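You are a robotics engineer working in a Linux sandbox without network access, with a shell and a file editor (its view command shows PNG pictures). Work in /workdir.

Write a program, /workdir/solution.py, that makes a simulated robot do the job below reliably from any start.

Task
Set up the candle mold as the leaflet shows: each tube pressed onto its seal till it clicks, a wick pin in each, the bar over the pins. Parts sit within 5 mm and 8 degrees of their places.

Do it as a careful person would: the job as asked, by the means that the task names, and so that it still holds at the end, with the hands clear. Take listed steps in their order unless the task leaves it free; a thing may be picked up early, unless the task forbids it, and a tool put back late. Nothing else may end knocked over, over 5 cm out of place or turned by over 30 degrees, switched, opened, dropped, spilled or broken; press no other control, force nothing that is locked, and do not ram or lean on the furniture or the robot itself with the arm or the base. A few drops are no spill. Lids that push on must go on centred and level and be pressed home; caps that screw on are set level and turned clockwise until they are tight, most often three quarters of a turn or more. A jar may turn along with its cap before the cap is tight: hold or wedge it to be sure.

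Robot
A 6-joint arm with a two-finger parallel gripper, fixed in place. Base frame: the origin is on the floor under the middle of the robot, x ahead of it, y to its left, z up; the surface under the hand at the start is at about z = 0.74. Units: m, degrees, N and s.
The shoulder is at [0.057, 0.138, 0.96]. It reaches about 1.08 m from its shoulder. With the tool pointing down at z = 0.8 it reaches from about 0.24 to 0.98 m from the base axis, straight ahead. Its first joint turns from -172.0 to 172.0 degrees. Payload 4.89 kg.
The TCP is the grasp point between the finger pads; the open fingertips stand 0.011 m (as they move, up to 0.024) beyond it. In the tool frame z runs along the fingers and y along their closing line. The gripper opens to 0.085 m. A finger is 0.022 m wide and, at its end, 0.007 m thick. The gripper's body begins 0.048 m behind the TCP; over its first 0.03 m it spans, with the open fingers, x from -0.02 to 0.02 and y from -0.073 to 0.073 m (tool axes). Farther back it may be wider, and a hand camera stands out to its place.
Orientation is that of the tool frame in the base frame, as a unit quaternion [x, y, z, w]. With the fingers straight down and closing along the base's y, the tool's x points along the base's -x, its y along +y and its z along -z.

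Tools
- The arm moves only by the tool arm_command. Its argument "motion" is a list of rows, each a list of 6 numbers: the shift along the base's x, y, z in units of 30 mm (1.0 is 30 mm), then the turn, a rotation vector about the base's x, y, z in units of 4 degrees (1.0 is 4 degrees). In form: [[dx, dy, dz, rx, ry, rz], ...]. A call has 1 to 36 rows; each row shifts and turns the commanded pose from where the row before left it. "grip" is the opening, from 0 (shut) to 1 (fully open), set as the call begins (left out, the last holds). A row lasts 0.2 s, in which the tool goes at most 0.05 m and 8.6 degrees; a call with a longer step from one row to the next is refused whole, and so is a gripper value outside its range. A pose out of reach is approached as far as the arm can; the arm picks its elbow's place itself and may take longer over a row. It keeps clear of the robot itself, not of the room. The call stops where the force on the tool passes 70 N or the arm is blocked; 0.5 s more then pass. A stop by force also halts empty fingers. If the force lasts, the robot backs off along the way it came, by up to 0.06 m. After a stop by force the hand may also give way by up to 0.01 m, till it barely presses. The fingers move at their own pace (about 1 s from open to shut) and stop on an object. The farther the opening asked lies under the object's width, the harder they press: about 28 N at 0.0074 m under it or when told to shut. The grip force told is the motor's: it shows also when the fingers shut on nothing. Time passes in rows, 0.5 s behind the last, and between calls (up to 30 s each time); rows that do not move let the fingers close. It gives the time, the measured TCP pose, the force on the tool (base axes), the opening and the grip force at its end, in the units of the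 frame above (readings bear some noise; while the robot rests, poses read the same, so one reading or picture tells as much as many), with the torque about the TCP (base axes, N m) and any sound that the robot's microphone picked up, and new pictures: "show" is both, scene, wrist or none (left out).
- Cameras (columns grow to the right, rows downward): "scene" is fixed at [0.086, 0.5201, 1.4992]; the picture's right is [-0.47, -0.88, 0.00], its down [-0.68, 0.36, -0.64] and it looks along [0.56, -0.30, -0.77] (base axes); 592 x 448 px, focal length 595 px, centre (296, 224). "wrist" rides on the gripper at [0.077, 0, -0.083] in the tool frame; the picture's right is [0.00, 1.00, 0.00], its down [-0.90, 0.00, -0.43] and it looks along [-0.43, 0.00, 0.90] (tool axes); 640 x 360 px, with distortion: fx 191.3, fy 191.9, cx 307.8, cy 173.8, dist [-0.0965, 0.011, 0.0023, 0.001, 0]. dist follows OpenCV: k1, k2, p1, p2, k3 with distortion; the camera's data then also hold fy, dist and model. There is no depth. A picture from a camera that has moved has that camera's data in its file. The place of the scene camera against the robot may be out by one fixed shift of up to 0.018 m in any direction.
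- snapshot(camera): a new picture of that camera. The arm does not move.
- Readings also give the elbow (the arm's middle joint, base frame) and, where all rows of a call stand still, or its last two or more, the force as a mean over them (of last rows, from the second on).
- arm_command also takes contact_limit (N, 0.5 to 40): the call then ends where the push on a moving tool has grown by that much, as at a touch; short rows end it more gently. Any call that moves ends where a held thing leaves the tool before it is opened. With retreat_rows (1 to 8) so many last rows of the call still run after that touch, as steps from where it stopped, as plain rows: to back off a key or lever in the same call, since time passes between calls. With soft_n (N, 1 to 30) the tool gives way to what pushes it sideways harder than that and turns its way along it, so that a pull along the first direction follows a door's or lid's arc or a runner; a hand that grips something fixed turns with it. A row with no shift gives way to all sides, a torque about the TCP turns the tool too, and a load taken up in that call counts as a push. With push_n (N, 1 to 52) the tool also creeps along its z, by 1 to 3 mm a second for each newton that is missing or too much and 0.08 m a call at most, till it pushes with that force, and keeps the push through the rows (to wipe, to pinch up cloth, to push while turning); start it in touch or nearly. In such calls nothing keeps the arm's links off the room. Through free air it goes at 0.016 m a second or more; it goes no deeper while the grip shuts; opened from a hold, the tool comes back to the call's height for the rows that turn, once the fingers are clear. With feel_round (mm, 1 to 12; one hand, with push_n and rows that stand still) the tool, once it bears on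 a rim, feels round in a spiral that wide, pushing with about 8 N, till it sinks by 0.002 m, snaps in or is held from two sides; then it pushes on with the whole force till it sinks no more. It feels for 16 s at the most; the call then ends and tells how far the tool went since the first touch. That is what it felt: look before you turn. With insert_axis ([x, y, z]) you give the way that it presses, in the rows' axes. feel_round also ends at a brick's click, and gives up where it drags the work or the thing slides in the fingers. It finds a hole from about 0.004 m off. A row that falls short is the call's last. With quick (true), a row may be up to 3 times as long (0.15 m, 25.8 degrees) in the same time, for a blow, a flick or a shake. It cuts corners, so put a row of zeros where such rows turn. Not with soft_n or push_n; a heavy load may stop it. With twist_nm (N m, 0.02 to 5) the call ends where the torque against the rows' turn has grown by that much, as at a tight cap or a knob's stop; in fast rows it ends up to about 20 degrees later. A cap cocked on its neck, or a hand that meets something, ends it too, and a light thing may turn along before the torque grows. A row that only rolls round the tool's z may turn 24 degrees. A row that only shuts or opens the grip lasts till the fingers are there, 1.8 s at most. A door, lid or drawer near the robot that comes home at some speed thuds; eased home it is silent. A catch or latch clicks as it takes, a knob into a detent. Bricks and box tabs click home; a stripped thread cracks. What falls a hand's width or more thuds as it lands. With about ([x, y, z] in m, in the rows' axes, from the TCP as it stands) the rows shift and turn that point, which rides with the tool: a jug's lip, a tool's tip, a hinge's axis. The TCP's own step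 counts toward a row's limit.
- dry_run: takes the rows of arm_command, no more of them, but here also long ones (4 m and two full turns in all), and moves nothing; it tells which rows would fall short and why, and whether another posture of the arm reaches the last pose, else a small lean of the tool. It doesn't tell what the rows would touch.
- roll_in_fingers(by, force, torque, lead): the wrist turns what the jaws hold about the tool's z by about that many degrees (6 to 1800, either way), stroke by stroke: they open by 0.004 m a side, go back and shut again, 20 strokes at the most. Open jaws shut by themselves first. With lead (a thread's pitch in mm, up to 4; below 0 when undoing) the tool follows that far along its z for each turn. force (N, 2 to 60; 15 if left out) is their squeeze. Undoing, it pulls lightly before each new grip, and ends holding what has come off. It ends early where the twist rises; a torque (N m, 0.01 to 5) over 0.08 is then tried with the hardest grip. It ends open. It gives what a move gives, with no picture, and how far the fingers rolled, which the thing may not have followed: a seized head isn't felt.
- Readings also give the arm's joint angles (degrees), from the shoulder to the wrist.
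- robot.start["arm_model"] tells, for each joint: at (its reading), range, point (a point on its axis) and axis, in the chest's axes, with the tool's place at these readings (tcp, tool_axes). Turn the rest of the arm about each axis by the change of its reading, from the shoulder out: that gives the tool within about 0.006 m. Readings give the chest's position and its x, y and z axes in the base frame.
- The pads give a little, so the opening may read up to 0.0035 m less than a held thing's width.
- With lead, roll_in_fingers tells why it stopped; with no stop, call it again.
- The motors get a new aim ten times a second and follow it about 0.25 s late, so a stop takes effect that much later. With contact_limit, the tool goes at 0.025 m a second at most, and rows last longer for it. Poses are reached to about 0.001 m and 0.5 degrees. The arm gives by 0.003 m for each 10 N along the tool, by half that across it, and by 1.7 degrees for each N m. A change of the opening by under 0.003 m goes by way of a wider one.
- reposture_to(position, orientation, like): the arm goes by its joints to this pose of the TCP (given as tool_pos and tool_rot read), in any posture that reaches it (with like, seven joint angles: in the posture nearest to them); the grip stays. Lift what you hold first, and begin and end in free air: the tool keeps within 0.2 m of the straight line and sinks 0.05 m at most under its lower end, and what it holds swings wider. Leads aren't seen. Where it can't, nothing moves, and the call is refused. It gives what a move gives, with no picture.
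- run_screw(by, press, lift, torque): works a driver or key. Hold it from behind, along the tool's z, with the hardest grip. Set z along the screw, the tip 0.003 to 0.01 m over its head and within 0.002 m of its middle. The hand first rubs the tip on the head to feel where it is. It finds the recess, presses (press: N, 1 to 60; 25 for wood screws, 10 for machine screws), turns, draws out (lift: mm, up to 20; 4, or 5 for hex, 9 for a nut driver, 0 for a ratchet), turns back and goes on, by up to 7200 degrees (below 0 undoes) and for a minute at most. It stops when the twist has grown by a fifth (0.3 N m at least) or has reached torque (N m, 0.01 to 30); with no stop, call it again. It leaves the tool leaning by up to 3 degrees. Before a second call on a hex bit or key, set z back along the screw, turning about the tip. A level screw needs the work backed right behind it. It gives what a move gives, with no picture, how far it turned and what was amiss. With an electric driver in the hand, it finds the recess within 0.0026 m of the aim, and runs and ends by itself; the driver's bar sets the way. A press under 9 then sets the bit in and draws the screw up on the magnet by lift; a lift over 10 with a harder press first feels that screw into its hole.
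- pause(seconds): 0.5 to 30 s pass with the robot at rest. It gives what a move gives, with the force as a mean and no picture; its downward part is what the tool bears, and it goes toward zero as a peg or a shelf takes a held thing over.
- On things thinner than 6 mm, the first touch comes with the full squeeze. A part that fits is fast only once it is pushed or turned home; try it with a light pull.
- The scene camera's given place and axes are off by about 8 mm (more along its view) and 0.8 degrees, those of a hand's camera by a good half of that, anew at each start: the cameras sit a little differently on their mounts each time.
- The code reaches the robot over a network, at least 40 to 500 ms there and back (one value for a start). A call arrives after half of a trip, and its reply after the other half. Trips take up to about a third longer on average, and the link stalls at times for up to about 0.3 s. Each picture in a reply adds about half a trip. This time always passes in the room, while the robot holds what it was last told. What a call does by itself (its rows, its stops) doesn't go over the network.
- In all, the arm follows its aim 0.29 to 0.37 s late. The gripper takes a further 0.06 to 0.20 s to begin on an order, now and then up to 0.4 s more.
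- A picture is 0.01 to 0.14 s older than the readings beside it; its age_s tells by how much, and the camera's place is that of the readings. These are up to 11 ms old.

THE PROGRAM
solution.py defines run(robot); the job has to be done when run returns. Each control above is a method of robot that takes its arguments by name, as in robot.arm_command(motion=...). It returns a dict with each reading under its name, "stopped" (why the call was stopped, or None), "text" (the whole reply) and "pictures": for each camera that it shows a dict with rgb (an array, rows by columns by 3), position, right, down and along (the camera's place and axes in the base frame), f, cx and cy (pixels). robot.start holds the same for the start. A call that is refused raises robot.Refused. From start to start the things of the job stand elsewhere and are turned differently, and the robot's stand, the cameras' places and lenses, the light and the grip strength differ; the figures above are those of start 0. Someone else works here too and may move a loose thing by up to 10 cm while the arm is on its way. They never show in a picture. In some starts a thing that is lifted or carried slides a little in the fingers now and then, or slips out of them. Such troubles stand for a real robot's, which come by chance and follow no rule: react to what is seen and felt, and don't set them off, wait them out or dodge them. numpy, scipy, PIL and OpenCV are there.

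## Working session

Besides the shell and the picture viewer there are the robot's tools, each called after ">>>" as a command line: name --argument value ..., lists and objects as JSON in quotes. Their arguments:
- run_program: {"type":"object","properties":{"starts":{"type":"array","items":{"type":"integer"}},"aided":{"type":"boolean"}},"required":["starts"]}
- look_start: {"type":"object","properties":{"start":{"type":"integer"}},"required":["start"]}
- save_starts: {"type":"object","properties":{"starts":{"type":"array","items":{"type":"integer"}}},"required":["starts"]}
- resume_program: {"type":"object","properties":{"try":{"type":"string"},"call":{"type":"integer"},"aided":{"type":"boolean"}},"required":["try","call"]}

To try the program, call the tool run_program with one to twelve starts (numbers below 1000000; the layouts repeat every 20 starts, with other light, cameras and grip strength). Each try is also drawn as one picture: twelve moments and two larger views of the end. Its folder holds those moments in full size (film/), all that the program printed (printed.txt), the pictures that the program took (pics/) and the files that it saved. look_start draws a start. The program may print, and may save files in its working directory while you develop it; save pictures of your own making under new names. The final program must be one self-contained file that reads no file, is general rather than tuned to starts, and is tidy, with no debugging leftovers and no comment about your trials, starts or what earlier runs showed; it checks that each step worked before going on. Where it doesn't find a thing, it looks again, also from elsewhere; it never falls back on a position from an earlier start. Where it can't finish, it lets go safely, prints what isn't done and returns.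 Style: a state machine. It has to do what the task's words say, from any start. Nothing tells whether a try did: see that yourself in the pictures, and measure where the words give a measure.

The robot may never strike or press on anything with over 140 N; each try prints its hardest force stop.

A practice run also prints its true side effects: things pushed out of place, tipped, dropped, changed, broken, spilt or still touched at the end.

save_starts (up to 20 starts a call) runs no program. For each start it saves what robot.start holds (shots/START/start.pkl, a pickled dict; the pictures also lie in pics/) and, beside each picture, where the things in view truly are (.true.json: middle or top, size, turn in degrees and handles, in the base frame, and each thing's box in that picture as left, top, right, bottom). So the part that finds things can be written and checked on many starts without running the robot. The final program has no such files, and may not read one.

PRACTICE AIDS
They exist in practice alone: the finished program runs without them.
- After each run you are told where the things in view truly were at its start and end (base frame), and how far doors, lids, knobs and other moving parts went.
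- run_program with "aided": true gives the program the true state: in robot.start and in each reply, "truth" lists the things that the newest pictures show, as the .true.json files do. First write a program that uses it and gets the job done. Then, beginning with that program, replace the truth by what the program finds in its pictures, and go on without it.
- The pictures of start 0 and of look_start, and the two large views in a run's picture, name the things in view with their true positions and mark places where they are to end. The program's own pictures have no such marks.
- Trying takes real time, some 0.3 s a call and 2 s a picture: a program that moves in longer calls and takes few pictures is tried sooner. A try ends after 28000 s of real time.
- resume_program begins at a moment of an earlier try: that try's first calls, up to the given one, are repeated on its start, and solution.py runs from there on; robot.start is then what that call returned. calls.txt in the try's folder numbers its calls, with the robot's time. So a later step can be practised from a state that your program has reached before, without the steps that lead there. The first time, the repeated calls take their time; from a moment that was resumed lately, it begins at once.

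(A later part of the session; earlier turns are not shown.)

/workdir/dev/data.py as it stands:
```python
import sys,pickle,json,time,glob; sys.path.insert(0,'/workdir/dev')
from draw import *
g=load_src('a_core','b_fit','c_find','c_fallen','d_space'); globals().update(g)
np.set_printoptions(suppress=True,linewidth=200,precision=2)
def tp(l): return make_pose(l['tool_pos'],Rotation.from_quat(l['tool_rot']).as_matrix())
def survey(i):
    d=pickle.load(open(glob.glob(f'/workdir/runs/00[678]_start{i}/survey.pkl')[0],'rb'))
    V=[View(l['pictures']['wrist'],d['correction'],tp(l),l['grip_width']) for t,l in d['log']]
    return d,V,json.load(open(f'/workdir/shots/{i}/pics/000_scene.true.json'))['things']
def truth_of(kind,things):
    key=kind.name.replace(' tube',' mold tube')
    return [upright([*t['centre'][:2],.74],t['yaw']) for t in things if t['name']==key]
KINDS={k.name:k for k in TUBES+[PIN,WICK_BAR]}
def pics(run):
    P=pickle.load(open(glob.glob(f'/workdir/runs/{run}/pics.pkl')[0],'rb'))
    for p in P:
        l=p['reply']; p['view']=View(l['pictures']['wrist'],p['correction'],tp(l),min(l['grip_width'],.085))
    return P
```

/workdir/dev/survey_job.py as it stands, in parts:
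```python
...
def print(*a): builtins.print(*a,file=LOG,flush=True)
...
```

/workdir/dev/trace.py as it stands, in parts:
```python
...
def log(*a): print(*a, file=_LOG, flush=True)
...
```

```bash
cd /workdir; cat src/e_arm.py; sed -n 1,300p src/f_job.py
```

```text
# ---------------------------------------------------------------- the robot

class Arm:
    """Sends the tool through lists of poses and keeps the newest readings."""
    ROWS = 36

    def __init__(self, robot):
        self.robot, self.reply = robot, robot.start
        self.aim = self.pose
        self.correction = np.zeros(6)
        self.sounds = []

    @property
    def pose(self):
        return make_pose(self.reply["tool_pos"], Rotation.from_quat(self.reply["tool_rot"]).as_matrix())

    @property
    def opening(self):
        return float(np.clip(self.reply["grip_width"], 0, FULL_OPENING))

    def follow(self, poses, **options):
        """Goes through the poses, one a row, and tells whether it got to the last unhindered."""
        for first in range(0, len(poses), self.ROWS):
            chunk = poses[first:first + self.ROWS]
            rows = [np.r_[(b[:3, 3] - a[:3, 3]) / 0.03, turn_between(a, b) / 4].tolist()
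                    for a, b in zip([self.aim, *chunk], chunk)]
            self.reply = self.robot.arm_command(motion=rows, **options)
            self.sounds.append(str(self.reply.get("heard") or ""))
            self.aim = self.pose if self.reply["stopped"] else chunk[-1]
            if self.reply["stopped"]:
                return False
        return True

    def shift(self, shift, stride=0.012, **options):
        return self.follow(glide(self.aim, shifted(self.aim, shift), stride=stride), **options)

    def settle(self, goal, tolerance=0.0006):
        """Takes out what the tool is off a pose nearby. The joints stick a little, so it goes by part of the error."""
        shift, lean = goal[:3, 3] - self.aim[:3, 3], turn_between(self.aim, goal)
        if (np.linalg.norm(shift) > 0.0003 or np.linalg.norm(lean) > 0.2) and not self.creep(goal):
            return False
        for _ in range(6):
            shift, lean = goal[:3, 3] - self.pose[:3, 3], turn_between(self.pose, goal)
            if np.linalg.norm(shift * [1, 1, 0.4]) < tolerance and np.linalg.norm(lean) < 0.5:
                break
            if not self.follow(glide(self.aim, make_pose(self.aim[:3, 3] + 0.6 * shift, turn(lean / 2) @ self.aim[:3, :3]))):
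                return False
        self.aim = goal
        return True

    def creep(self, goal, force=5):
        """Goes slowly toward a pose, and tells whether it got there without a touch."""
        return self.follow(glide(self.aim, goal, stride=0.005, swivel=3), contact_limit=force)

    def sink(self, z):
        """Goes gently down toward a height, and tells whether it came to rest on something: twice at one place."""
        for _ in range(5):
            before = self.pose[2, 3]
            if self.creep(at_height(self.aim, z), 2.5):
                return False
            if before - self.pose[2, 3] < 0.002:
                break
        return True

    def grip(self, opening):
        self.follow([self.aim], grip=opening / FULL_OPENING)

    def look(self):
        """A new picture of the hand camera, with the arm at rest."""
        self.follow([self.aim], show="wrist")
        return View(self.reply["pictures"]["wrist"], self.correction, self.pose, self.opening)


# ---------------------------------------------------------------- the job

WORK_AREA, FALL_AREA, FAR_EDGE = (0.46, 0.34), (0.39, 0.36), 0.29
FINGER_PLAY = 0.018
SLIDE_ALLOWANCE = 0.02
TRIES = 8
SEARCH_ROUNDS = 5


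class State(enum.Enum):
    FIND_BASE = enum.auto()
    CALIBRATE = enum.auto()
    CHOOSE = enum.auto()
    SEARCH = enum.auto()
    APPROACH = enum.auto()
    GRIP = enum.auto()
    CARRY = enum.auto()
    SEAT = enum.auto()
    PUT_DOWN = enum.auto()
    RELEASE = enum.auto()
    RECOVER = enum.auto()
    INSPECT = enum.auto()
    GIVE_UP = enum.auto()
    END = enum.auto()


@dataclass(eq=False)
class Step(Part):
    """A part in the place where it is to go. lead_in: how far above that it is clear of what it goes on or in.

    stage: 0 for tubes, 1 for pins, 2 for the bar, None for a rest on the table.
    """
    words: str = ""
    stage: int = None
    lead_in: float = 0.0
    done: bool = False
    tries: int = 0


def grip_over(point, depth, width, yaw, pitch):
    """The tool pose whose fingertips reach this deep past a point when shut to this width."""
    fingers = tool_pose(np.zeros(3), yaw, pitch)[:3, :3]
    return make_pose(point - fingers[:, 2] * (finger_reach(width) - depth), fingers)


def grips_for(part):
    """Tool poses in a part's frame that grip it, each with a cost: from its top, or if it lies, from its side."""
    kind = part.kind
    for pitch in (0, 12, -12, 24, -24, 36, -36):
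        if kind is not WICK_BAR:
            yield abs(pitch) / 24, tool_pose(UP * (kind.height - (0.005 if kind is PIN else 0.010)), 0, pitch)
        elif pitch > -30:
            height = 0.003 + 0.011 * abs(np.sin(np.radians(pitch)))
            for along in (0, 0.04, -0.04, 0.085, -0.085):
                yield abs(pitch) / 12 + abs(along) / 0.04, grip_over([along, 0, height], 0, kind.width, 0, pitch)
    if part.fallen and kind is not WICK_BAR:
        depths = (0.008, 0.004, 0.002) if kind is PIN else (0.012, 0.008, 0.004)
        yaws = (0, 30) if kind.period == 60 else (0,)
        for pitch, share, depth, yaw in itertools.product((45, 57, 70, 90, 115, -45, -70, -90, -115), (0.35, 0.55, 0.78),
                                                          depths, yaws):
            cost = 2 + abs(pitch - 57) / 30 + 3 * abs(share - 0.45) + depths.index(depth) + yaw / 30
            yield cost, grip_over(UP * share * kind.height, depth, kind.width, yaw, pitch)


def crowding(room):
    return np.where(room > 0.002, (np.maximum(0.022 - room, 0) / 0.006) ** 2, np.inf)


class Job:
    """The state machine. Each state is a method that returns the next state."""

    def __init__(self, robot):
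        self.robot, self.arm, self.kinematics = robot, Arm(robot), Kinematics(robot.start)
        self.base, self.views = None, []
        self.fixed, self.hubs = [slab(TABLE_Z + LEAFLET[2])], []
        self.steps, self.loose = [], []
        self.step = self.part = self.hold = self.goal = self.last_seen = None
        self.carrying = False
        self.searches = self.setbacks = 0

    def run(self):
        state = State.FIND_BASE
        while state is not State.END:
            try:
                state = getattr(self, state.name.lower())()
            except self.robot.Refused as refusal:
                self.setbacks += 1
                print(f"The robot refused a call: {refusal}")
                state = State.END if state is State.GIVE_UP else State.RECOVER if self.steps else State.GIVE_UP

    # ------------------------------------------------------------ moving and looking

    def known(self):
        return self.loose + [step for step in self.steps if step.done]

    def obstacles(self, without=()):
        return self.fixed + [prism for part in self.known() if part not in without for prism in prisms_of(part)]

    def airspace(self):
        """The room for the empty, open hand above all parts, wherever they may have been moved or have fallen."""
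        perched = [Prism(self.base, rectangle(*PLATE[:2], 0), PLATE[2] + TUBE_HEIGHT + PIN_HEIGHT)] if self.missing() else []
        return Space(self.kinematics, self.obstacles() + perched + [slab(TABLE_Z + PIN_HEIGHT)], FULL_OPENING)

    def fly(self, goal):
        way = self.airspace().route(self.arm.aim, goal, self.hubs)
        return way is not None and self.arm.follow(way, grip=1.0)

    def backed_off(self, tool, space, room):
        """The nearest pose on the way out from a tool pose that has this much room, else the roomiest."""
        poses = [shifted(tool, way_out(tool) * length) for length in np.arange(0, 0.25, 0.004)]
        return poses[np.minimum(space.room(poses), room).argmax()]

    def above(self, tool, height, opening):
        """The nearest pose on the way out from a tool pose with the whole hand above a height."""
        return self.backed_off(tool, Space(self.kinematics, [slab(height)], opening), 0)

    def look_at(self, point, height, yaw, pitch=0.0):
        """A picture of a point from about this height above it, as a list that is empty where there is no way."""
        rotation = tool_pose(np.zeros(3), yaw, pitch)[:3, :3]
        sight = rotation @ [-0.2, 0, 1]
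        best = point + sight * height / sight[2] - rotation @ CAMERA_IN_TOOL
        shifts = np.arange(-0.24, 0.25, 0.04)
        offers = sorted(itertools.product(shifts, shifts, (0, 0.03, 0.06, 0.12), (0, -25, 25)),
                        key=lambda offer: np.linalg.norm(np.multiply(offer, (1, 1, 2, 0.002))))
        space = self.airspace()
        poses = (tool_pose(best + offer[:3], yaw + offer[3], pitch) for offer in offers)
        for pose in itertools.islice((pose for pose in poses if space.room(pose)[0] > 0.025), 3):
            if self.fly(pose):
                return [self.arm.look()]
        return []

    def bearing(self, point):
        """The tool's yaw over a point that leaves the last joint in the middle of its range."""
        return self.kinematics.solve(tool_pose(point, 0))[1][0]

    def look_round(self, point, sides=((-125, 0), (-75, 20), (-25, -20), (25, 20), (75, -20), (125, 0))):
        """Close pictures of a point from several sides, each given as the tool's turn and pitch."""
        return [view for about, pitch in sides for view in self.look_at(point, 0.25, self.bearing(point) + about, pitch)]

    def overview(self, places, height, about=0.0):
        """Pictures of places in the base's frame, with their long side along the base."""
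        yaw = self.bearing(self.base[:3, 3])
        yaw += wrap(yaw_of(self.base) + 90 - yaw, 180) + about
        return [view for x, y in places for view in self.look_at(apply(self.base, [x, y, 0]), height, yaw)]

    # ------------------------------------------------------------ what is where

    def mark_leaflet(self, slack):
        """Takes the leaflet, the base, and the leaflet's row outside the work area as the fixed obstacles."""
        leaflet = find_leaflet(self.views, self.base)
        if leaflet is None:
            leaflet, slack = self.base @ upright([0, 0.12, 0]), 0.1
        half, row = LEAFLET[0] / 2 + slack, self.base @ upright([0, 0.15, 0])
        self.fixed = [leaflet_prism(leaflet, -half, half), leaflet_prism(row, -1, -0.48), leaflet_prism(row, 0.48, 1),
                      Prism(self.base, rectangle(PLATE[0] + 0.04, PLATE[1], 0), PLATE[2]),
                      Prism(self.base, rectangle(2 * SEAL_PITCH + SEAL_WIDTH, SEAL_WIDTH, PLATE[2]), SEAL_HEIGHT)]
        self.hubs = [apply(self.base, [x, -0.12, 0]) for x in (0, -0.15, 0.15)]

    def may_stand(self, pose):
        """Whether a loose part can stand here: off the base and the leaflet, and not at the table's far edge."""
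        return ((inverse(self.base) @ pose)[1, 3] < FAR_EDGE
                and all(prism.distance(apply(pose, [UP * 0.005]))[0] > 0.004 for prism in self.fixed))

    def due(self):
        """The steps of the first stage that is not finished."""
        waiting = [step for step in self.steps if not step.done]
        return [step for step in waiting if step.stage == waiting[0].stage]

    def missing(self):
        """The kinds of which more are needed than are known to lie about."""
        needed = collections.Counter(step.kind for step in self.steps if not step.done)
        return list(needed - collections.Counter(part.kind for part in self.loose))

    def forget(self, parts):
        self.loose = [part for part in self.loose if part not in parts]

    def notice(self, views, centre, extent):
        """Finds the standing parts around a centre and brings the list of loose parts up to date. Gives those seen."""
        kinds = {step.kind: None for step in self.steps if not step.done}
        frame = make_pose([*centre[:2], self.base[2, 3]], self.base[:3, :3])
        seen = find_standing(kinds, views, frame, extent, self.may_stand)
        self.forget([old for old in self.loose for part in seen if apart(old.pose, part.pose) < 0.02
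                     and old.kind is not part.kind and old.kind in TUBES and part.kind in TUBES])
        unseen = list(self.loose)
        for part in sorted(seen, key=lambda part: min([apart(part.pose, old.pose) for old in self.loose], default=0)):
            alike = [old for old in unseen if old.kind is part.kind]
            old = min(alike, key=lambda old: apart(old.pose, part.pose), default=None)
            wanted = part.kind in self.missing()
            if old is not None and (not wanted or apart(old.pose, part.pose) < 0.03):
                old.pose, old.fallen = part.pose, False
                unseen.remove(old)
            elif wanted:
                self.loose.append(part)
        return [part for part in self.loose if part not in unseen]

    def is_in_place(self, step, views):
        """Whether the pictures show the step's part within 4 mm and 4 degrees of its place."""
        outline = pin_top_outline if step.kind is PIN else step.kind.outline
        match = fit(outline, step.pose, views, (0.002, 0.002, 0, 0, 0, 4 if step.kind.period else 0), (4, 2.5, 1.5))
        return (match.seen[0] > 0.3 and match.found[0] > 0.5 and apart(match.pose, step.pose) < 0.004
                and np.linalg.norm(turn_between(match.pose, step.pose)) < 4)

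    def unknown(self, parts):
        return [part for part in parts if all(np.linalg.norm(part.middle - old.middle) > 0.015 for old in self.known())]

    def notice_perched(self):
        """Finds a missing tube that stands on the base, and tells whether there was one."""
        parts = self.unknown(find_perched(self.missing(), self.views, self.base))
        self.loose += parts[:1]
        return bool(parts)

    def notice_fallen(self):
        """Finds a missing part in any pose, measures it from close by, and tells whether there was one."""
        for part in self.unknown(find_fallen(self.missing(), self.views, self.base, FALL_AREA, self.obstacles()))[:2]:
            views = self.look_round(part.middle)
            match = fit_fallen(part.kind, part.pose, views) if len(views) > 2 else None
            if match is not None and is_sure_fallen(match):
                standing = at_height(upright(match.pose[:3, 3], yaw_of(match.pose)), self.base[2, 3])
                stands = tilt_of(match.pose) < 2.5 and match.pose[2, 3] < standing[2, 3] + 0.003
                self.loose.append(Part(part.kind, standing if stands else match.pose, fallen=not stands))
                return True
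        return False

    def rests_for(self, part):
        """A bare place on the table near a part, well away from all else: to stand on, and to lie on as it does now."""
        obstacles = self.obstacles([part])
        rim = trace(part.kind.loops[0][0], 0.01).points

        def cost(pose):
            gap = min(prism.distance(apply(pose, rim + UP * 0.012)).min() for prism in obstacles)
            pixels = [(view, view.project(apply(pose, rim * 1.3))) for view in self.views]
            bare = np.concatenate([is_table(view.colours(p))[view.shows(p)] for view, p in pixels] + [[False]]).mean()
            return apart(pose, part.pose) + 8 * max(0.1 - gap, 0) + 2 * (1 - bare)
        places = itertools.product(np.arange(-0.24, 0.25, 0.04), np.arange(-0.3, -0.09, 0.04))
        standing = min((self.base @ upright([x, y, 0]) for x, y in places), key=cost)
        underside = np.r_[part.middle[:2], min(prism.corners[:, 2].min() for prism in prisms_of(part))]
        lying = shifted(part.pose, standing[:3, 3] - underside)
        return [Step(part.kind, pose, words=f"the {part.kind.name} on the table") for pose in (standing, lying)]

    # ------------------------------------------------------------ planning

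    def best_turn(self, pose, period, grip, space, rise):
        """Of the tool poses that grip a part at this pose alike, the cost and pose of the roomiest to come down to."""
        tools = np.array([pose @ upright(np.zeros(3), angle) @ grip for angle in np.arange(0, 360, period or 15)])
        tools = tools[(space.lowest(tools) > self.base[2, 3] + 0.0015) & (tools[:, 2, 2] < -0.25)]
        if not len(tools):
            return np.inf, pose @ grip
        room = np.min([space.room([shifted(tool, way_out(tool) * length) for tool in tools])
                       for length in np.arange(0, rise + 0.02, 0.02)], 0)
        roll, roll_now = self.kinematics.solve(tools)[2], self.kinematics.solve(self.arm.aim)[2]
        costs = crowding(room) + np.abs(roll - roll_now) / 400
        return costs.min(), tools[costs.argmin()]

    def pick_turn(self, part, grip):
        space = Space(self.kinematics, self.obstacles([part]), part.kind.width + FINGER_PLAY)
        rise = self.base[2, 3] + PIN_HEIGHT + 0.035 - (part.pose @ grip)[2, 3]
        return self.best_turn(part.pose, part.kind.period, grip, space, max(rise, 0.02))

    def place_turn(self, part, step, grip):
        tubes = [other for other in self.steps if other.stage == 0 and step.stage in (1, 2)]
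        space = Space(self.kinematics, self.obstacles([part, *tubes]), part.kind.width + FINGER_PLAY)
        any_turn = step.stage is None and part.kind is not WICK_BAR
        return self.best_turn(step.pose, 0 if any_turn else part.kind.period, grip, space, step.lead_in + 0.02)

    def plan(self, part, step):
        """The cost and the tool pose of the best grip for taking a part to a step's place."""
        best = np.inf, None
        for cost, grip in sorted(grips_for(part), key=lambda offer: offer[0]):
            if cost < best[0]:
                at_part, tool = self.pick_turn(part, grip)
                if cost + at_part < best[0]:
                    best = min(best, (cost + at_part + self.place_turn(part, step, grip)[0], tool), key=lambda b: b[0])
        return best

    def uses(self, parts):
        """Pairs of one of these parts and a due step that it can serve. The pins go in one after the other."""
        due = self.due()
        return [(part, step) for step in (due[:1] if due[0].kind is PIN else due) for part in parts
                if part.kind is step.kind and step.tries < TRIES]

    def take_up(self, offers):
        """Of pairs of a part and a step, takes up the easiest, and tells whether any can be done."""
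        costs = [(self.plan(part, step)[0] + step.tries, part, step) for part, step in offers]
        cost, part, step = min(costs, key=lambda offer: offer[0], default=(np.inf, None, None))
        if cost < np.inf:
            self.part, self.step = part, step
            step.tries += 1
        return cost < np.inf

    def clear_away(self, parts):
        """Takes up the first of these parts that can be moved to a rest, and tells whether there is one."""
        moving = any(self.take_up([(part, rest)]) for part in parts for rest in self.rests_for(part))
        self.setbacks += moving
        return moving

    # ------------------------------------------------------------ the part in the hand

    def still_there(self):
```

```bash
cd /workdir; sed -n 300,600p src/f_job.py; cat dev/trace.py
```

```text
    def still_there(self):
        """Measures the standing part anew, and tells whether it is where it was. One picture is too little if it lies."""
        if self.part.fallen:
            return True
        match = fit_standing(self.part.kind, self.part.pose, [self.arm.look()])
        sure = is_as_expected(match) and apart(match.pose, self.part.pose) < 0.005
        self.part.pose = match.pose if sure else self.part.pose
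        return sure

    def holding(self):
        width, opening = self.part.kind.width, self.arm.opening
        return self.carrying and 0.5 * width < opening < 1.2 * width + 0.001

    def measure_hold(self):
        """Looks where the part sits in the fingers, and tells whether that could be seen."""
        hold = fit_held(self.part.kind, self.hold, self.arm.look()) if self.holding() else None
        self.hold = self.hold if hold is None else hold
        return hold is not None and self.holding()

    def bring_over(self, step):
        """Takes the part to a little above a step's place, by a way that has room for it even if it slides."""
        cost, tool = self.place_turn(self.part, step, inverse(self.hold))
        self.goal = tool @ self.hold
        obstacles = self.obstacles([self.part]) + [slab(self.base[2, 3])]
        sagged = inverse(self.arm.aim) @ shifted(self.arm.aim @ self.hold, -UP * SLIDE_ALLOWANCE)
        for holds in ([self.hold, sagged], [self.hold]) if cost < np.inf else ():
            load = np.vstack([spheres_of(self.part.kind, hold) for hold in holds])
            space = Space(self.kinematics, obstacles, self.part.kind.width, load)
            way = space.route(self.arm.aim, shifted(tool, UP * (step.lead_in + 0.03)), self.hubs, 0.025)
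            if way is not None:
                return self.arm.follow(way) and self.holding()
        return False

    def line_up(self, height, offset=np.zeros(3)):
        """Sets the held part this high above its goal."""
        return self.arm.settle(shifted(self.goal, UP * height + offset) @ inverse(self.hold))

    def height_left(self):
        return (self.arm.pose @ self.hold)[2, 3] - self.goal[2, 3]

    def lower(self, height):
        """Lowers the part toward this height above its goal, and tells whether it met something on the way."""
        return self.arm.sink(self.arm.aim[2, 3] + height - self.height_left())

    def clicked(self):
        """Whether a seal has clicked under the tube last gripped, and has not popped loose again."""
        return re.findall("snap|click|pop", " ".join(self.arm.sounds))[-1:] in (["snap"], ["click"])

    def press_on(self):
        """Presses a tube down till it clicks."""
        self.arm.sounds.clear()
        for force in (12, 28):
            if not self.clicked() and self.holding():
                self.arm.creep(shifted(self.arm.aim, -UP * (self.height_left() + 0.012)), force)
        return self.clicked()

    def slide_home(self, offset):
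        """Lowers a pin into its tube, or the bar onto the pins, till it rests. It may have slid in the fingers."""
        for height in (self.step.lead_in - 0.012, 0.005):
            if self.lower(height):
                break
            self.line_up(height, offset)
        else:
            self.lower(-0.012)
        return self.height_left() < self.step.lead_in - 0.024

    # ------------------------------------------------------------ states

    def find_base(self):
        """Gets the base into the hand camera's picture, from above everything on the table."""
        hint = find_base(View(self.robot.start["pictures"]["scene"]))
        self.arm.shift(UP * max(TABLE_Z + LEAFLET[2] + 0.045 - self.arm.pose[2, 3], 0))
        points = [] if hint is None else [hint[:3, 3]]
        points += [turn(UP * angle) @ [0.65, 0, TABLE_Z] for angle in (0, 30, 60, 90, -30, -60, -90)]
        for point in points:
            for view in self.look_at(point, 0.40, self.bearing(point)):
                self.base = find_base(view)
                if self.base is not None:
                    self.views = [view]
                    return State.CALIBRATE
        return self.fail("the mold's base was not found")

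    def calibrate(self):
        """Fits the base and the hand camera's true place to pictures from all round, then finds the parts in them."""
        self.views += self.overview([(-0.2, -0.03), (0.2, -0.03)], 0.40)
        self.mark_leaflet(0.06)
        self.views += self.look_round(self.base[:3, 3])
        match = fit(base_outline, self.base, self.views, (0.02, 0.02, 0.01, 0, 0, 5), (14, 10, 6, 4, 2, 1.5, 1.5),
                    camera_freedom=(0.006, 0.006, 0.006, 0.5, 0.5, 0.5))
        if match.found[:3].min() < 0.8 or len(self.views) < 6:
            self.setbacks += 1
            return State.FIND_BASE if self.setbacks < 3 else self.fail("the base's pictures do not agree")
        self.base, self.arm.correction, self.last_seen = match.pose, match.correction, match.pose[:3, 3]
        self.mark_leaflet(0.004)
        seals = [self.base @ upright(seal_offset(shape) + UP * PLATE[2]) for shape in SHAPES]
        for tube, seal in zip(TUBES, seals):
            self.steps.append(Step(tube, seal, words=f"the {tube.name} on its seal", stage=0, lead_in=SEAL_HEIGHT))
        for tube, seal in zip(TUBES, seals):
            self.steps.append(Step(PIN, shifted(seal, UP * SEAL_HEIGHT), words=f"a wick pin in the {tube.name}",
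                                   stage=1, lead_in=TUBE_HEIGHT - SEAL_HEIGHT))
        self.steps.append(Step(WICK_BAR, shifted(seals[1], UP * TUBE_HEIGHT), words="the bar over the pins",
                               stage=2, lead_in=SEAL_HEIGHT + PIN_HEIGHT - TUBE_HEIGHT))
        self.notice(self.views, self.base[:3, 3], WORK_AREA)
        return State.CHOOSE

    def choose(self):
        """Takes up the due step whose part is easiest to get at; else moves a fallen or hindering part to a rest."""
        due = self.due()
        if not due:
            return State.INSPECT
        if self.setbacks > 4 * TRIES or all(step.tries >= TRIES for step in due):
            return self.fail("too many tries have failed")
        if self.missing() and self.searches < SEARCH_ROUNDS:
            return State.SEARCH
        needed = [part for part in self.loose if part.kind in [step.kind for step in due]]
        fallen = [part for part in self.loose if part.fallen]
        standing = [part for part in self.loose if not part.fallen]
        gaps = {part: min([apart(part.pose, other.pose) for other in needed], default=1) for part in standing}
        hindering = sorted((part for part in standing if gaps[part] < 0.13), key=gaps.get)
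        if (self.take_up(self.uses([part for part in fallen if tilt_of(part.pose) < 20])) or self.clear_away(fallen)
                or self.take_up(self.uses(standing)) or self.clear_away(hindering)):
            return State.APPROACH
        if self.searches >= 2 * SEARCH_ROUNDS:
            return self.fail("no part for the next step was found that the hand can take")
        return State.SEARCH

    def search(self):
        """Looks for the parts again, each time from elsewhere: standing, in their places already, or fallen."""
        rounds = (lambda: self.overview([(-0.2, -0.03), (0, -0.03), (0.2, -0.03)], 0.33),
                  lambda: self.look_round(self.last_seen),
                  lambda: self.overview([(0.25, 0.08), (0.2, -0.18), (-0.2, -0.18), (-0.25, 0.08)], 0.28, 180),
                  lambda: self.overview([(-0.3, 0), (-0.1, 0.06), (0.1, 0.06), (0.3, 0), (0, -0.22)], 0.26, 90),
                  lambda: self.look_round(self.base[:3, 3]))
        number = self.searches % SEARCH_ROUNDS
        self.searches += 1
        views = rounds[number]()
        self.views = self.views + views if number else views
        if views:
            self.notice(views, self.base[:3, 3], WORK_AREA)
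        for step in self.due() if number and views else ():
            if step.kind in self.missing() and (step.stage or step is self.step and self.clicked()):
                step.done = self.is_in_place(step, views)
        while number and self.missing() and (self.notice_perched() or self.notice_fallen()):
            continue
        return State.CHOOSE

    def approach(self):
        """Comes over the part and makes sure that it and its neighbours still stand where they were seen."""
        confirmed = False
        for _ in range(5):
            tool = self.plan(self.part, self.step)[1]
            if tool is None:
                break
            hover = self.backed_off(tool, self.airspace(), 0.022)
            if confirmed and apart(hover, self.arm.aim) < 0.008 and np.linalg.norm(turn_between(hover, self.arm.aim)) < 8:
                self.hold = inverse(tool) @ self.part.pose
                return State.GRIP
            if not self.fly(hover):
                return State.RECOVER
            self.last_seen = self.part.pose[:3, 3]
            confirmed = self.part.fallen or self.part in self.notice([self.arm.look()], self.last_seen, (0.2, 0.2))
            if not confirmed:
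                self.forget([self.part])
                self.searches = 0
                break
        return State.CHOOSE

    def grip(self):
        """Comes down round the part, looking at it on the way, shuts the fingers and lifts it a little."""
        arm, part, grip = self.arm, self.part, inverse(self.hold)
        opening = part.kind.width + FINGER_PLAY
        arm.grip(opening)
        over = self.above(part.pose @ grip, max(prism.corners[:, 2].max() for prism in prisms_of(part)) + 0.01, opening)
        if not (arm.follow(glide(arm.aim, over, stride=0.015)) and arm.settle(over, 0.001)):
            return State.RECOVER
        if not all(self.still_there() and move(part.pose @ grip) for move in (arm.creep, arm.settle)):
            return State.RECOVER
        arm.grip(0)
        arm.sounds.clear()
        self.carrying, self.searches = True, 0
        if not self.holding():
            return State.RECOVER
        self.still_there()
        self.hold = inverse(arm.pose) @ part.pose
        if not (arm.shift(UP * 0.012, stride=0.006) and self.holding()):
            return State.RECOVER
        return State.PUT_DOWN if self.step.stage is None else State.CARRY

    def carry(self):
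        """Looks how the part sits in the fingers and takes it over its place."""
        return State.SEAT if self.measure_hold() and self.bring_over(self.step) else State.RECOVER

    def seat(self):
        """Lines the part up by sight and sets it in by touch; where it lands too high, lifts it and tries beside."""
        lead_in = self.step.lead_in
        for attempt in range(6):
            offset = turn(UP * 90 * attempt) @ self.base[:3, 0] * (0.0015 if attempt > 1 else 0)
            for height in (lead_in + 0.016, lead_in + 0.005):
                if not self.measure_hold() or tilt_of(self.arm.pose @ self.hold) > 15:
                    return State.RECOVER
                self.line_up(height, offset)
            seated = self.press_on() if self.step.stage == 0 else self.slide_home(offset)
            if not self.holding():
                break
            if seated:
                return State.RELEASE
            self.arm.shift(UP * (lead_in + 0.025 - self.height_left()))
        return State.RECOVER

    def put_down(self):
        """Sets the part on a bare place of the table; with no way there, lowers it where it is till it rests."""
        self.part.pose = self.arm.pose @ self.hold
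        rests = [self.step] if self.step.stage is None else []
        for self.step in rests + self.rests_for(self.part):
            if not self.holding() or self.bring_over(self.step):
                break
        if self.holding():
            self.arm.sink(self.base[2, 3])
        return State.RELEASE if self.holding() else State.RECOVER

    def release(self):
        """Lets go, rises, and checks in a picture that the part is in its place."""
        self.let_go()
        if self.step.stage is not None:
            self.step.done = self.is_in_place(self.step, [self.arm.look()])
        return State.CHOOSE

    def let_go(self):
        """Opens the fingers a little, rises, and no longer counts on where the part is."""
        if self.carrying:
            self.arm.grip(min(max(self.part.kind.width, self.arm.opening) + FINGER_PLAY, FULL_OPENING))
            self.last_seen = np.r_[self.arm.pose[:2, 3], self.base[2, 3]]
        self.carrying, self.searches = False, 0
        top = self.above(self.arm.aim, self.base[2, 3] + PLATE[2] + SEAL_HEIGHT + PIN_HEIGHT + 0.018, self.arm.opening)
        self.arm.follow(glide(self.arm.aim, top, stride=0.015))
        self.forget([self.part])

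    def recover(self):
        """After a miss or a loss: sets down what the hand still holds, and has everything looked for anew."""
        self.setbacks += 1
        if self.part is not None and self.holding():
            return State.PUT_DOWN if self.setbacks <= 5 * TRIES else self.fail("the part cannot be set down")
        if self.part is not None:
            self.let_go()
        self.loose = []
        return State.CHOOSE

    def inspect(self):
        """Checks the finished mold from two sides, and leaves the hand well above it."""
        middle = self.steps[-1].pose[:3, 3]
        views = self.look_round(middle, ((-40, 0), (40, 0)))
        for step in self.steps:
            if step.stage > 0 and views and not any(self.is_in_place(step, [view]) for view in views):
                step.done = False
        if self.steps[-1].done:
            return self.fail("the last pictures do not show every pin") if self.due() else State.END
        self.setbacks += 1
        return State.CHOOSE

    def fail(self, reason):
        print(f"Stopped: {reason}.")
        return State.GIVE_UP

    def give_up(self):
        """Tells what is not done and leaves the hand empty and clear."""
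        print("Not done:", "; ".join(step.words for step in self.steps if not step.done) or "the whole job")
        if self.part is not None and self.holding():
            self.arm.sink(self.base[2, 3])
            self.let_go()
        return State.END


def run(robot):
    Job(robot).run()


import pickle as _pickle, time as _time, traceback as _tb
np.set_printoptions(suppress=True, linewidth=200, precision=1)
_LOG = open('log.txt', 'w'); _PICS = []; _J = []
def log(*a): print(*a, file=_LOG, flush=True)
def _ps(p): return '%s y%.1f t%.1f' % (p[:3, 3] * 1000, yaw_of(p), tilt_of(p))
def _fmt(x):
    if isinstance(x, np.ndarray) and x.shape == (4, 4): return _ps(x)
    if isinstance(x, Match): return '%s seen %s found %s' % (_ps(x.pose), (x.seen * 100).round(), (x.found * 100).round())
    if isinstance(x, Kind): return x.name
    if isinstance(x, Part): return x.kind.name + ' ' + _ps(x.pose)
    if isinstance(x, (list, tuple)): return '[' + ', '.join(map(_fmt, x)) + ']'
    if isinstance(x, View): return 'V'
    if isinstance(x, float): return '%.4f' % x
    return str(x)
def _wrap(cls, name, before=False):
    f = getattr(cls, name)
    def g(self, *a, **k):
        if before:
            j = self; log('== %s t=%s cpu=%.0f' % (name, j.arm.reply['clock'], _time.process_time()), j.step.words if j.step else '')
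        r = f(self, *a, **k)
        if not before: log('   %s -> %s' % (name, _fmt(r)))
        return r
    setattr(cls, name, g)
for _s in State:
    if _s is not State.END: _wrap(Job, _s.name.lower(), True)
for _n in ('notice', 'plan', 'is_in_place', 'rests_for', 'bring_over', 'notice_fallen', 'notice_perched'): _wrap(Job, _n)
_follow = Arm.follow; _N = [0]
def follow(self, poses, **o):
    r = _follow(self, poses, **o); l = self.reply; _N[0] += (len(poses) + 35) // 36
    if len(poses) > 2 or not r or set(o) - {'show'} or l.get('heard'):
        log('     #%d' % _N[0], len(poses), o, (self.pose[:3, 3] * 1000), 'err', (self.pose - poses[-1])[:3, 3] * 1000, 'F', l['ft_force'], 'g', l['grip_width'], l.get('heard') or '', l['stopped'] or '')
    if l.get('pictures'):
        j = _J[0]
        _PICS.append(dict(reply={a: b for a, b in l.items() if a not in ('scene', 'wrist')}, call=_N[0], correction=self.correction, hold=j.hold, base=j.base, part=j.part and (j.part.kind.name, j.part.pose), where=[f.name for f in _tb.extract_stack()[-7:-2] if f.name not in 'g run']))
        log('     pic %d #%d' % (len(_PICS) - 1, _N[0]))
        if 'truth' in l and j.part and j.hold is not None:
            T = [t for t in l['truth'] if t['name'].replace(' mold', '') == j.part.kind.name]
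            t = min(T, key=lambda t: np.linalg.norm(t['centre'] - self.pose[:3, 3]), default=None)
            if t: log('       true', t['centre'], t['yaw'], t['tilt'], 'in tool', apply(inverse(self.pose), t['centre']) * 1000)
    return r
Arm.follow = follow
_fh = fit_held
def fit_held(kind, hold, view):
    r = _fh(kind, hold, view); c = UP * kind.height / 2
    log('   held', apply(hold, c) * 1000, '->', None if r is None else (apply(r, c) * 1000, turn_between(hold, r)), _fmt(_last[0]).split('seen')[1]); return r
_sure = is_as_expected; _last = [None]
def is_as_expected(match):
    _last[0] = match
    if _tb.extract_stack()[-2].name in ('still_there',): log('   fit', _fmt(match))
    return _sure(match)
_fit = fit
def fit(*a, **k):
    m = _fit(*a, **k)
    if _tb.extract_stack()[-2].name == 'is_in_place': log('   in place', _fmt(m), (m.pose - a[1])[:2, 3] * 1000)
    return m
_sf = is_sure_fallen
def is_sure_fallen(m):
    if m.closeness[0] > .3: log('   fallen', _fmt(m), (m.closeness * 100).round())
    return _sf(m)
def run(robot):
    j = Job(robot); _J.append(j)
    try: j.run()
    finally: _pickle.dump(_PICS, open('pics.pkl', 'wb'))
```

```bash
cd /workdir; python dev/flow.py 019 | cut -c1-900; grep -n "round" runs/019_start30/log.txt | head -20; cat dev/show.sh; cat dev/t_tubes.py; cat dev/mk_tubes.py
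```

```text
019_18  | 72 round DROP REC s s P | 191 round | 227 six-sided DROP REC s s s F | 469 REST six- s s | 575 square | 628 six-sided | 674 pin>round | 726 pin>square | 785 pin>six-sided | 834 bar
019_26  | 66 round DROP REC s s F | 227 square | 270 six-sided DROP REC s s P F | 423 six-sided | 458 REST roun s | 510 round | 550 pin>round | 596 pin>square | 650 pin>six-sided | 701 bar SLIP REC s s | 788 bar
019_29  | 67 round DROP REC s s F | 227 REST roun s s | 327 six-sided | 376 round | 418 square | 458 pin>round | 511 pin>square s | 595 pin>six-sided DROP REC s s | 692 bar
019_30  | 67 round REC s s P | 175 round | 218 six-sided DROP REC s s P | 336 six-sided | 375 square REC s | 408 square SLIP REC s | 460 square DROP REC s s P | 575 square | 617 pin>round slid8 | 676 pin>square | 727 pin>six-sided | 784 bar
019_31  | 69 round | 115 six-sided DROP REC s s F | 284 REST six- s s | 387 square DROP REC s s F s | 634 REST squa s s | 737 six-sided | 791 square | 837 pin>round | 897 pin>square | 948 pin>six-sided | 1007 bar
019_33  | 66 round | 113 six-sided | 165 square | 209 pin>round DROP REC s s | 322 pin>round again again again again again | 430 pin>square | 484 bar DROP REC s s F | 634 bar notin
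21:   notice -> [wick pin [837.9 -31.9 738.9] y90.0 t0.0, wick pin [552.8 158.8 738.9] y90.0 t0.0, wick bar [742.1 207.5 738.9] y178.8 t0.0, six-sided tube [ 556.5 -215.4  738.9] y96.1 t0.0, wick pin [552.2 250.9 738.9] y90.0 t0.0, round tube [713.4   1.8 738.9] y90.0 t0.0, square tube [ 652.7 -132.1  738.9] y162.7 t0.0]
26:== approach t=50.0 cpu=16 the round tube on its seal
30:   notice -> [wick pin [838.  -32.2 738.9] y90.0 t0.0, wick pin [552.2 159.  738.9] y90.0 t0.0, round tube [712.4   2.4 738.9] y90.0 t0.0, square tube [ 651.9 -132.2  738.9] y162.5 t0.0]
32:== grip t=67.5 cpu=19 the round tube on its seal
48:== carry t=89.8 cpu=19 the round tube on its seal
54:== recover t=95.6 cpu=19 the round tube on its seal
57:== choose t=99.5 cpu=19 the round tube on its seal
58:== search t=99.5 cpu=19 the round tube on its seal
69:== choose t=114.7 cpu=25 the round tube on its seal
70:== search t=114.7 cpu=25 the round tube on its seal
91:== choose t=164.8 cpu=34 the round tube on its seal
93:== approach t=164.8 cpu=34 the round tube on its seal
97:== grip t=175.5 cpu=34 the round tube on its seal
103:== carry t=189.6 cpu=34 the round tube on its seal
109:== seat t=194.3 cpu=35 the round tube on its seal
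119:== release t=208.6 cpu=35 the round tube on its seal
126:== choose t=214.0 cpu=35 the round tube on its seal
419:== approach t=613.5 cpu=85 a wick pin in the round tube
426:== grip t=617.4 cpu=87 a wick pin in the round tube
441:== carry t=641.0 cpu=87 a wick pin in the round tube
show () 
{ 
    awk -v a="$2" -v b="$3" '/^==/{t=substr($3,3)+0} t>=a&&t<=b' runs/$1/log.txt | grep -v "pic " | cut -c1-${4:-210}
}
from data import *
D=pickle.load(open('/tmp/tubes.pkl','rb'))
R=[]
for d in D:
    v=View(d['pic'],d['corr'],d['tool'],d['open']); k=KINDS[d['kind']]; pose=d['pose']
    if k.period==60: pose=max((pose@upright([0,0,0],a) for a in (0,30)),key=lambda p:fit_standing(k,p,[v]).closeness.sum())
    m=fit(k.outline,pose,[v],(.003,.003,.001,0,0,3 if k.period else 0),(4,2.5,1.5)); m.seen[0]>.25 and R.append((m.found.mean(),d,m,v,k))
R.sort(key=lambda r:r[0])
for name in ('round','square','six'):
    S=[r for r in R if name in r[1]['kind']]; f=np.array([[*r[2].found,r[2].found.mean()] for r in S]); e=np.array([apart(r[2].pose,r[1]['pose']) for r in S])*1000
    print(name,len(S),'pct 0/2/10/50',np.percentile(f,[0,2,10,50],axis=0).T.round(2).tolist(),'err',np.percentile(e,[50,90,100]))
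for w in ('approach','still_there','measure_hold','release'):
    S=[r for r in R if r[1]['w']==w and 'round' in r[1]['kind']]; print(w,len(S),[r[2].found.round(2).tolist() for r in S[:5]])
ims=[];seen=set()
for f,d,m,v,k in R:
    if (d['run'],k.name) in seen: continue
    seen.add((d['run'],k.name)); pass
    c=apply(m.pose,UP*.055); x,y=np.clip(v.project(c)-[70,75],0,[500,220]).astype(int)
    ims.append(overlay(g,v,[],3,(x,y,140,140),mask=False))
    if len(ims)==6: break
cv2.imwrite('/workdir/v/a.png',grid(ims,3))
from data import *
out=[]
for f in sorted(glob.glob('/workdir/runs/01[2-9]_start*/pics.pkl')+glob.glob('/workdir/runs/02*_start*/pics.pkl')):
    run=f.split('/')[3]
    for i,p in enumerate(pickle.load(open(f,'rb'))):
        if not p['part'] or 'tube' not in p['part'][0] or 'truth' not in p['reply']: continue
        w=[x for x in ('still_there','measure_hold','release','approach') if x in p['where']]
        T=[t for t in p['reply']['truth'] if t['name'].replace(' mold','')==p['part'][0]]
        if not w or not T or T[0]['tilt']>1: continue
        t=T[0]; l=p['reply']
        out.append(dict(run=run,i=i,w=w[0],kind=p['part'][0],pic=l['pictures']['wrist'],corr=p['correction'],tool=tp(l),open=min(l['grip_width'],.085),pose=upright(np.array(t['centre'])-UP*.0385,t['yaw'])))
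pickle.dump(out,open('/tmp/tubes.pkl','wb')); print(len(out))
```

```bash
cd /workdir; source dev/show.sh; show 019_start30 49 100 230; show 019_start30 370 470 200 | grep -v plan
```

```text
== choose t=50.0 cpu=15 
   plan -> [0.0190, [713.4   1.8 803.9] y-75.0 t180.0]
   plan -> [0.1226, [ 652.7 -132.1  803.9] y-107.3 t180.0]
   plan -> [0.0977, [ 556.5 -215.4  803.9] y-83.9 t180.0]
== approach t=50.0 cpu=16 the round tube on its seal
   plan -> [0.0190, [713.4   1.8 803.9] y-75.0 t180.0]
     #20 8 {'grip': 1.0} [713.3  -0.2 880.2] err [-0.1 -2.   0.3] F [-0.3, 0.1, -0.1] g 0.0854  
   notice -> [wick pin [838.  -32.2 738.9] y90.0 t0.0, wick pin [552.2 159.  738.9] y90.0 t0.0, round tube [712.4   2.4 738.9] y90.0 t0.0, square tube [ 651.9 -132.2  738.9] y162.5 t0.0]
   plan -> [0.0105, [712.4   2.4 803.9] y-75.0 t180.0]
== grip t=67.5 cpu=19 the round tube on its seal
     #22 1 {'grip': 0.6823529411764705} [713.3  -0.1 880.3] err [-0.1 -1.9  0.4] F [0.1, 0.7, 0.5] g 0.0586  
     #23 5 {} [714.1   1.2 843.2] err [ 1.7 -1.2 -0.7] F [-0.2, -0.3, 0.5] g 0.0586  
       true [0.713, 0.002, 0.777] -117.0 0 in tool [ 1.  -0.2 67.3]
   fit [712.3   0.8 738.9] y90.0 t0.0 seen [100. 100. 100.] found [ 94.  91. 100.]
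     #26 11 {'contact_limit': 5} [711.5   0.6 805.2] err [-0.8 -0.2  1.3] F [-0.3, -0.1, 0.7] g 0.0586  
       true [0.713, 0.002, 0.777] -117.0 0 in tool [-0.9 -1.7 28.2]
   fit [711.2   0.8 738.9] y90.0 t0.0 seen [100. 100. 100.] found [53. 69. 83.]
     #28 1 {'contact_limit': 5} [710.6   0.3 805.2] err [-0.6 -0.5  1.3] F [-0.6, 0.4, 0.3] g 0.0586  
     #32 1 {'grip': 0.0} [710.9   1.  804.1] err [-0.3  0.2  0.2] F [-1.0, 0.4, 3.3] g 0.0405  
       true [0.711, 0.001, 0.778] -118.0 0 in tool [ 0.1 -0.  26.1]
   fit [709.2   0.2 738.9] y90.0 t0.0 seen [ 78.  72. 100.] found [ 48.  78. 100.]
     #34 5 {} [710.3   1.4 815.4] err [-0.9  0.6 -0.5] F [-0.5, -0.8, -1.3] g 0.0405  
== carry t=89.8 cpu=19 the round tube on its seal
       true [0.711, 0.001, 0.789] -118.0 0 in tool [ 0.6 -0.5 26.6]
   held [ 0.4  1.9 27.7] -> (array([ 0. ,  1.8, 28.2]), array([ 0.1, -0.5,  0. ]))  [ 78.  78. 100.] found [ 64.  76. 100.]
     #36 15 {} [622.  -18.6 853.5] err [ 1.   0.1 -1.1] F [0.1, -0.2, 1.3] g 0.0062  
   bring_over -> False
== recover t=95.6 cpu=19 the round tube on its seal
     #37 1 {'grip': 0.6823529411764705} [622.1 -18.6 854. ] err [ 1.1  0.1 -0.6] F [-0.2, -0.3, 0.4] g 0.0585  
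     #38 6 {} [621.8 -18.4 901.9] err [ 0.8  0.4 -0.7] F [0.1, 0.2, 0.9] g 0.0585  
== choose t=99.5 cpu=19 the round tube on its seal
== search t=99.5 cpu=19 the round tube on its seal
     #39 26 {'grip': 1.0} [ 661.2 -143.6  985. ] err [ 0.7  0.7 -0.9] F [0.4, 1.6, 0.0] g 0.0855  
       true [0.63, -0.017, 0.793] -102.0 11 in tool [ 31.3 126.2 192.2]
     #41 10 {'grip': 1.0} [661.1  55.2 986.2] err [ 0.7 -0.5  0.3] F [-0.1, -0.4, -0.1] g 0.0855  
       true [0.63, -0.017, 0.793] -102.0 11 in tool [ 31.6 -71.8 193.4]
     #43 10 {'grip': 1.0} [660.3 255.6 987.1] err [ 0.1 -0.1  1.2] F [0.0, -0.2, -0.1] g 0.0855  
       true [0.63, -0.017, 0.793] -102.0 11 in tool [  30.8 -272.   194.7]
   notice -> [wick pin [838.3 -31.8 738.9] y90.0 t0.0, wick pin [553.1 158.7 738.9] y90.0 t0.0, six-sided tube [ 556.5 -214.9  738.9] y96.1 t0.0, wick bar [742.2 207.7 738.9] y178.8 t0.0, square tube [ 652.7 -131.8  738.9] y162.6 
== grip t=375.0 cpu=56 the square tube on its seal
     #146 1 {'grip': 0.6823529411764705} [ 653.3 -130.9  881.5] err [0.9 1.7 1.6] F [0.3, 0.4, -0.1] g 0.0585  
     #147 5 {} [ 652.2 -130.1  844.8] err [-0.1  1.6  0.9] F [0.7, 0.4, -0.1] g 0.0585  
       true [0.71, -0.115, 0.778] -13.0 0 in tool [-32.3 -50.2  65.8]
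   fit [ 651.7 -133.5  738.9] y166.7 t0.0 seen [100. 100. 100.] found [17. 28.  0.]
== recover t=382.6 cpu=56 the square tube on its seal
     #150 7 {} [ 652.7 -132.7  904.1] err [ 0.4 -1.   0.2] F [0.6, -0.6, 0.1] g 0.0585  
== choose t=385.0 cpu=56 the square tube on its seal
== search t=385.0 cpu=56 the square tube on its seal
     #151 16 {'grip': 1.0} [ 660.1 -143.8  985.1] err [-0.4  0.5 -0.8] F [-0.9, 0.0, 0.1] g 0.085  
       true [0.71, -0.115, 0.778] -13.0 0 in tool [-49.2  29.2 207.1]
     #153 10 {'grip': 1.0} [660.9  56.8 986.2] err [0.5 1.1 0.3] F [0.3, -0.7, -0.1] g 0.085  
       true [0.71, -0.115, 0.778] -13.0 0 in tool [ -47.3 -171.1  209.1]
     #155 10 {'grip': 1.0} [661.3 255.9 985.5] err [ 1.1  0.2 -0.4] F [0.0, 0.2, 0.4] g 0.085  
       true [0.71, -0.115, 0.778] -13.0 0 in tool [ -45.5 -370.1  209.3]
   notice -> [wick pin [838.2 -31.9 738.9] y90.0 t0.0, wick pin [553.  158.5 738.9] y90.0 t0.0, wick bar [742.3 207.6 738.9] y178.8 t0.0, square tube [ 709.8 -115.2  738.9] y168.1 t0.0, wick pin [552.
== choose t=398.3 cpu=61 the square tube on its seal
== approach t=398.3 cpu=61 the square tube on its seal
     #157 16 {'grip': 1.0} [ 710.8 -112.3  880.1] err [1.  2.9 0.2] F [0.1, 0.3, 0.7] g 0.085  
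       true [0.71, -0.115, 0.778] -13.0 0 in tool [  0.6  -2.7 102.1]
   notice -> [square tube [ 709.4 -114.8  738.9] y167.8 t0.0]
== grip t=408.2 cpu=63 the square tube on its seal
     #159 1 {'grip': 0.6823529411764705} [ 710.8 -112.2  880.1] err [1.  3.  0.2] F [0.1, -0.3, -0.1] g 0.0582  
     #160 5 {} [ 709.7 -113.8  841.6] err [ 0.3  1.  -2.3] F [-0.4, -0.2, 0.3] g 0.0582  
       true [0.71, -0.115, 0.778] -13.0 0 in tool [-0.3 -0.7 65.7]
   fit [ 709.3 -114.9  738.9] y168.2 t0.0 seen [100. 100. 100.] found [ 89.  90. 100.]
     #164 11 {'contact_limit': 5} [ 710.3 -114.7  805.7] err [1.  0.2 1.8] F [0.2, 0.1, -0.3] g 0.0582  
       true [0.71, -0.115, 0.778] -13.0 0 in tool [ 0.2 -0.4 27.8]
   fit [ 709.4 -114.9  738.9] y168.5 t0.0 seen [100. 100. 100.] found [ 94.  80. 100.]
     #166 1 {'contact_limit': 5} [ 710.3 -114.8  805.8] err [0.9 0.1 1.9] F [0.8, 0.9, 0.5] g 0.0582  
     #169 1 {'grip': 0.0} [ 709.1 -114.5  804.1] err [-0.3  0.4  0.2] F [0.6, 0.1, -0.4] g 0.0402  
       true [0.71, -0.115, 0.778] -12.0 0 in tool [-0.9 -0.3 26.1]
   fit [ 709.6 -113.7  738.9] y168.5 t0.0 seen [ 58.  57. 100.] found [ 86.  78. 100.]
     #171 5 {} [ 709.7 -114.8  816. ] err [0.3 0.1 0.1] F [-0.3, -0.4, -0.2] g 0.0402  
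== carry t=430.0 cpu=63 the square tube on its seal
       true [0.71, -0.115, 0.789] -12.0 0 in tool [-0.1 -0.  26.9]
   held [-0.2  0.9 27.7] -> (array([-0.1,  0.9, 27.9]), array([0. , 0.1, 0. ]))  [ 64.  57. 100.] found [ 91.  87. 100.]
     #174 44 {} [734.7  35.7 868.3] err [114.4 -19.7  14. ] F [0.0, 0.6, 0.2] g 0.0  stopped in row 14: the held thing left the tool; the commanded pose is now the measured one
   bring_over -> False
== recover t=434.8 cpu=63 the square tube on its seal
     #175 1 {'grip': 0.6823529411764705} [734.8  34.3 868.5] err [ 0.1 -1.4  0.2] F [0.1, 0.9, 0.0] g 0.0587  
     #176 5 {} [734.5  34.7 905.2] err [-0.2 -0.9  0.9] F [-0.8, 0.5, -0.8] g 0.0587  
== choose t=438.6 cpu=64 the square tube on its seal
== search t=438.6 cpu=64 the square tube on its seal
     #177 11 {'grip': 1.0} [ 660.1 -146.4  986.2] err [-0.4 -2.1  0.3] F [0.5, -0.2, 0.4] g 0.085  
       true [0.719, -0.07, 0.777] -12.0 0 in tool [-58.5  76.5 209.1]
     #179 10 {'grip': 1.0} [660.6  53.4 986.9] err [ 0.2 -2.3  1. ] F [-0.6, 0.4, 0.5] g 0.085  
       true [0.719, -0.07, 0.777] -12.0 0 in tool [ -58.9 -123.2  210. ]
     #181 10 {'grip': 1.0} [660.5 252.9 986.5] err [ 0.3 -2.8  0.6] F [0.5, -0.6, 0.7] g 0.085  
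       true [0.719, -0.07, 0.777] -12.0 0 in tool [ -59.7 -322.5  209.5]
   notice -> [wick pin [838.1 -32.  738.9] y90.0 t0.0, wick pin [552.9 158.4 738.9] y90.0 t0.0, square tube [718.7 -69.7 738.9] y169.1 t0.0, wick bar [742.  207.5 738.9] y178.8 t0.0, wick pin [552.  2
== choose t=450.8 cpu=68 the square tube on its seal
== approach t=450.8 cpu=68 the square tube on its seal
     #183 15 {'grip': 1.0} [718.3 -70.5 881.3] err [-0.4 -0.8  1.4] F [0.0, 0.2, -0.8] g 0.085  
       true [0.719, -0.07, 0.777] -12.0 0 in tool [ -0.9   1.  104.4]
   notice -> [wick pin [838.  -31.8 738.9] y90.0 t0.0, square tube [718.3 -69.2 738.9] y169.2 t0.0]
== grip t=460.6 cpu=70 the square tube on its seal
     #185 1 {'grip': 0.6823529411764705} [718.2 -70.4 881.3] err [-0.5 -0.7  1.4] F [0.1, -0.9, 0.7] g 0.0584  
     #186 5 {} [717.  -69.5 843.4] err [-1.3 -0.3 -0.5] F [0.3, 0.3, -0.1] g 0.0584  
       true [0.719, -0.07, 0.777] -12.0 0 in tool [-0.  -1.2 67.5]
   fit [718.2 -69.4 738.9] y169.2 t0.0 seen [100. 100. 100.] found [ 83.  90. 100.]
     #192 11 {'contact_limit': 5} [718.9 -67.9 804.8] err [0.7 1.5 0.9] F [-0.6, 0.1, -0.6] g 0.0584  
       true [0.719, -0.07, 0.777] -12.0 0 in tool [-0.7 -2.  27.8]
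   fit [718.1 -69.5 738.9] y169.1 t0.0 seen [100. 100. 100.] found [ 94.  88. 100.]
     #195 1 {'grip': 0.0} [718.1 -69.1 804.9] err [-0.   0.4  1. ] F [-0.9, 0.6, 2.2] g 0.0403  
       true [0.719, -0.069, 0.777] -11.0 0 in tool [-1.   0.4 27.9]
   fit [718.7 -68.7 738.9] y169.3 t0.0 seen [ 64.  55. 100.] found [ 83.  95. 100.]
     #197 5 {} [717.5 -68.1 815.4] err [-0.6  1.4 -0.5] F [-0.3, -0.1, -0.6] g 0.0403  
```

```bash
cd /workdir; cat > dev/t_lat.py <<'E'
import re,glob,numpy as np,collections,sys
S=collections.defaultdict(list)
for f in sorted(glob.glob('/workdir/runs/%s_start*/log.txt'%sys.argv[1])):
    L=open(f).read().split('\n'); st=None
    for a,b in zip(L,L[1:]):
        if a.startswith('=='): st=a
        if 'in tool' in a and b.strip().startswith('held') and 'array' in b and st.startswith('== seat'):
            t=np.array(a.split('in tool [')[1].strip(' ]').split(),float)
            e=np.array(b.split('array([')[1].split('])')[0].split(','),float)
            k='pin' if 'pin in' in st else 'bar' if 'bar' in st else st.split('the ')[1].split()[0]
            S[k].append(np.r_[t,e])
np.set_printoptions(precision=2,suppress=True)
for k,v in S.items():
    v=np.array(v); d=v[:,3:]-v[:,:3]
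    print(k,len(v),'true y rms %.2f max %.2f'%(np.sqrt((v[:,1]**2).mean()),abs(v[:,1]).max()),'est err mean',d.mean(0),'sd',d.std(0),'max',abs(d).max(0))
E
python dev/t_lat.py '01[5-9]'
```

```text
square 34 true y rms 0.29 max 0.60 est err mean [-0.46  0.01  0.86] sd [0.52 0.65 0.67] max [1.2 1.3 2.5]
round 36 true y rms 0.32 max 0.70 est err mean [-0.51 -0.14  1.08] sd [0.67 0.65 0.78] max [1.8 1.8 3.5]
six-sided 36 true y rms 0.32 max 0.70 est err mean [-0.33 -0.02  0.87] sd [0.56 0.58 0.64] max [1.2 1.2 2.6]
pin 96 true y rms 0.31 max 0.60 est err mean [-0.34  0.14  1.49] sd [0.68 0.5  1.15] max [2.2 1.2 4.5]
bar 30 true y rms 0.25 max 0.70 est err mean [-0.16  0.16  1.3 ] sd [0.54 0.47 0.4 ] max [1.1 1.1 2.1]
```

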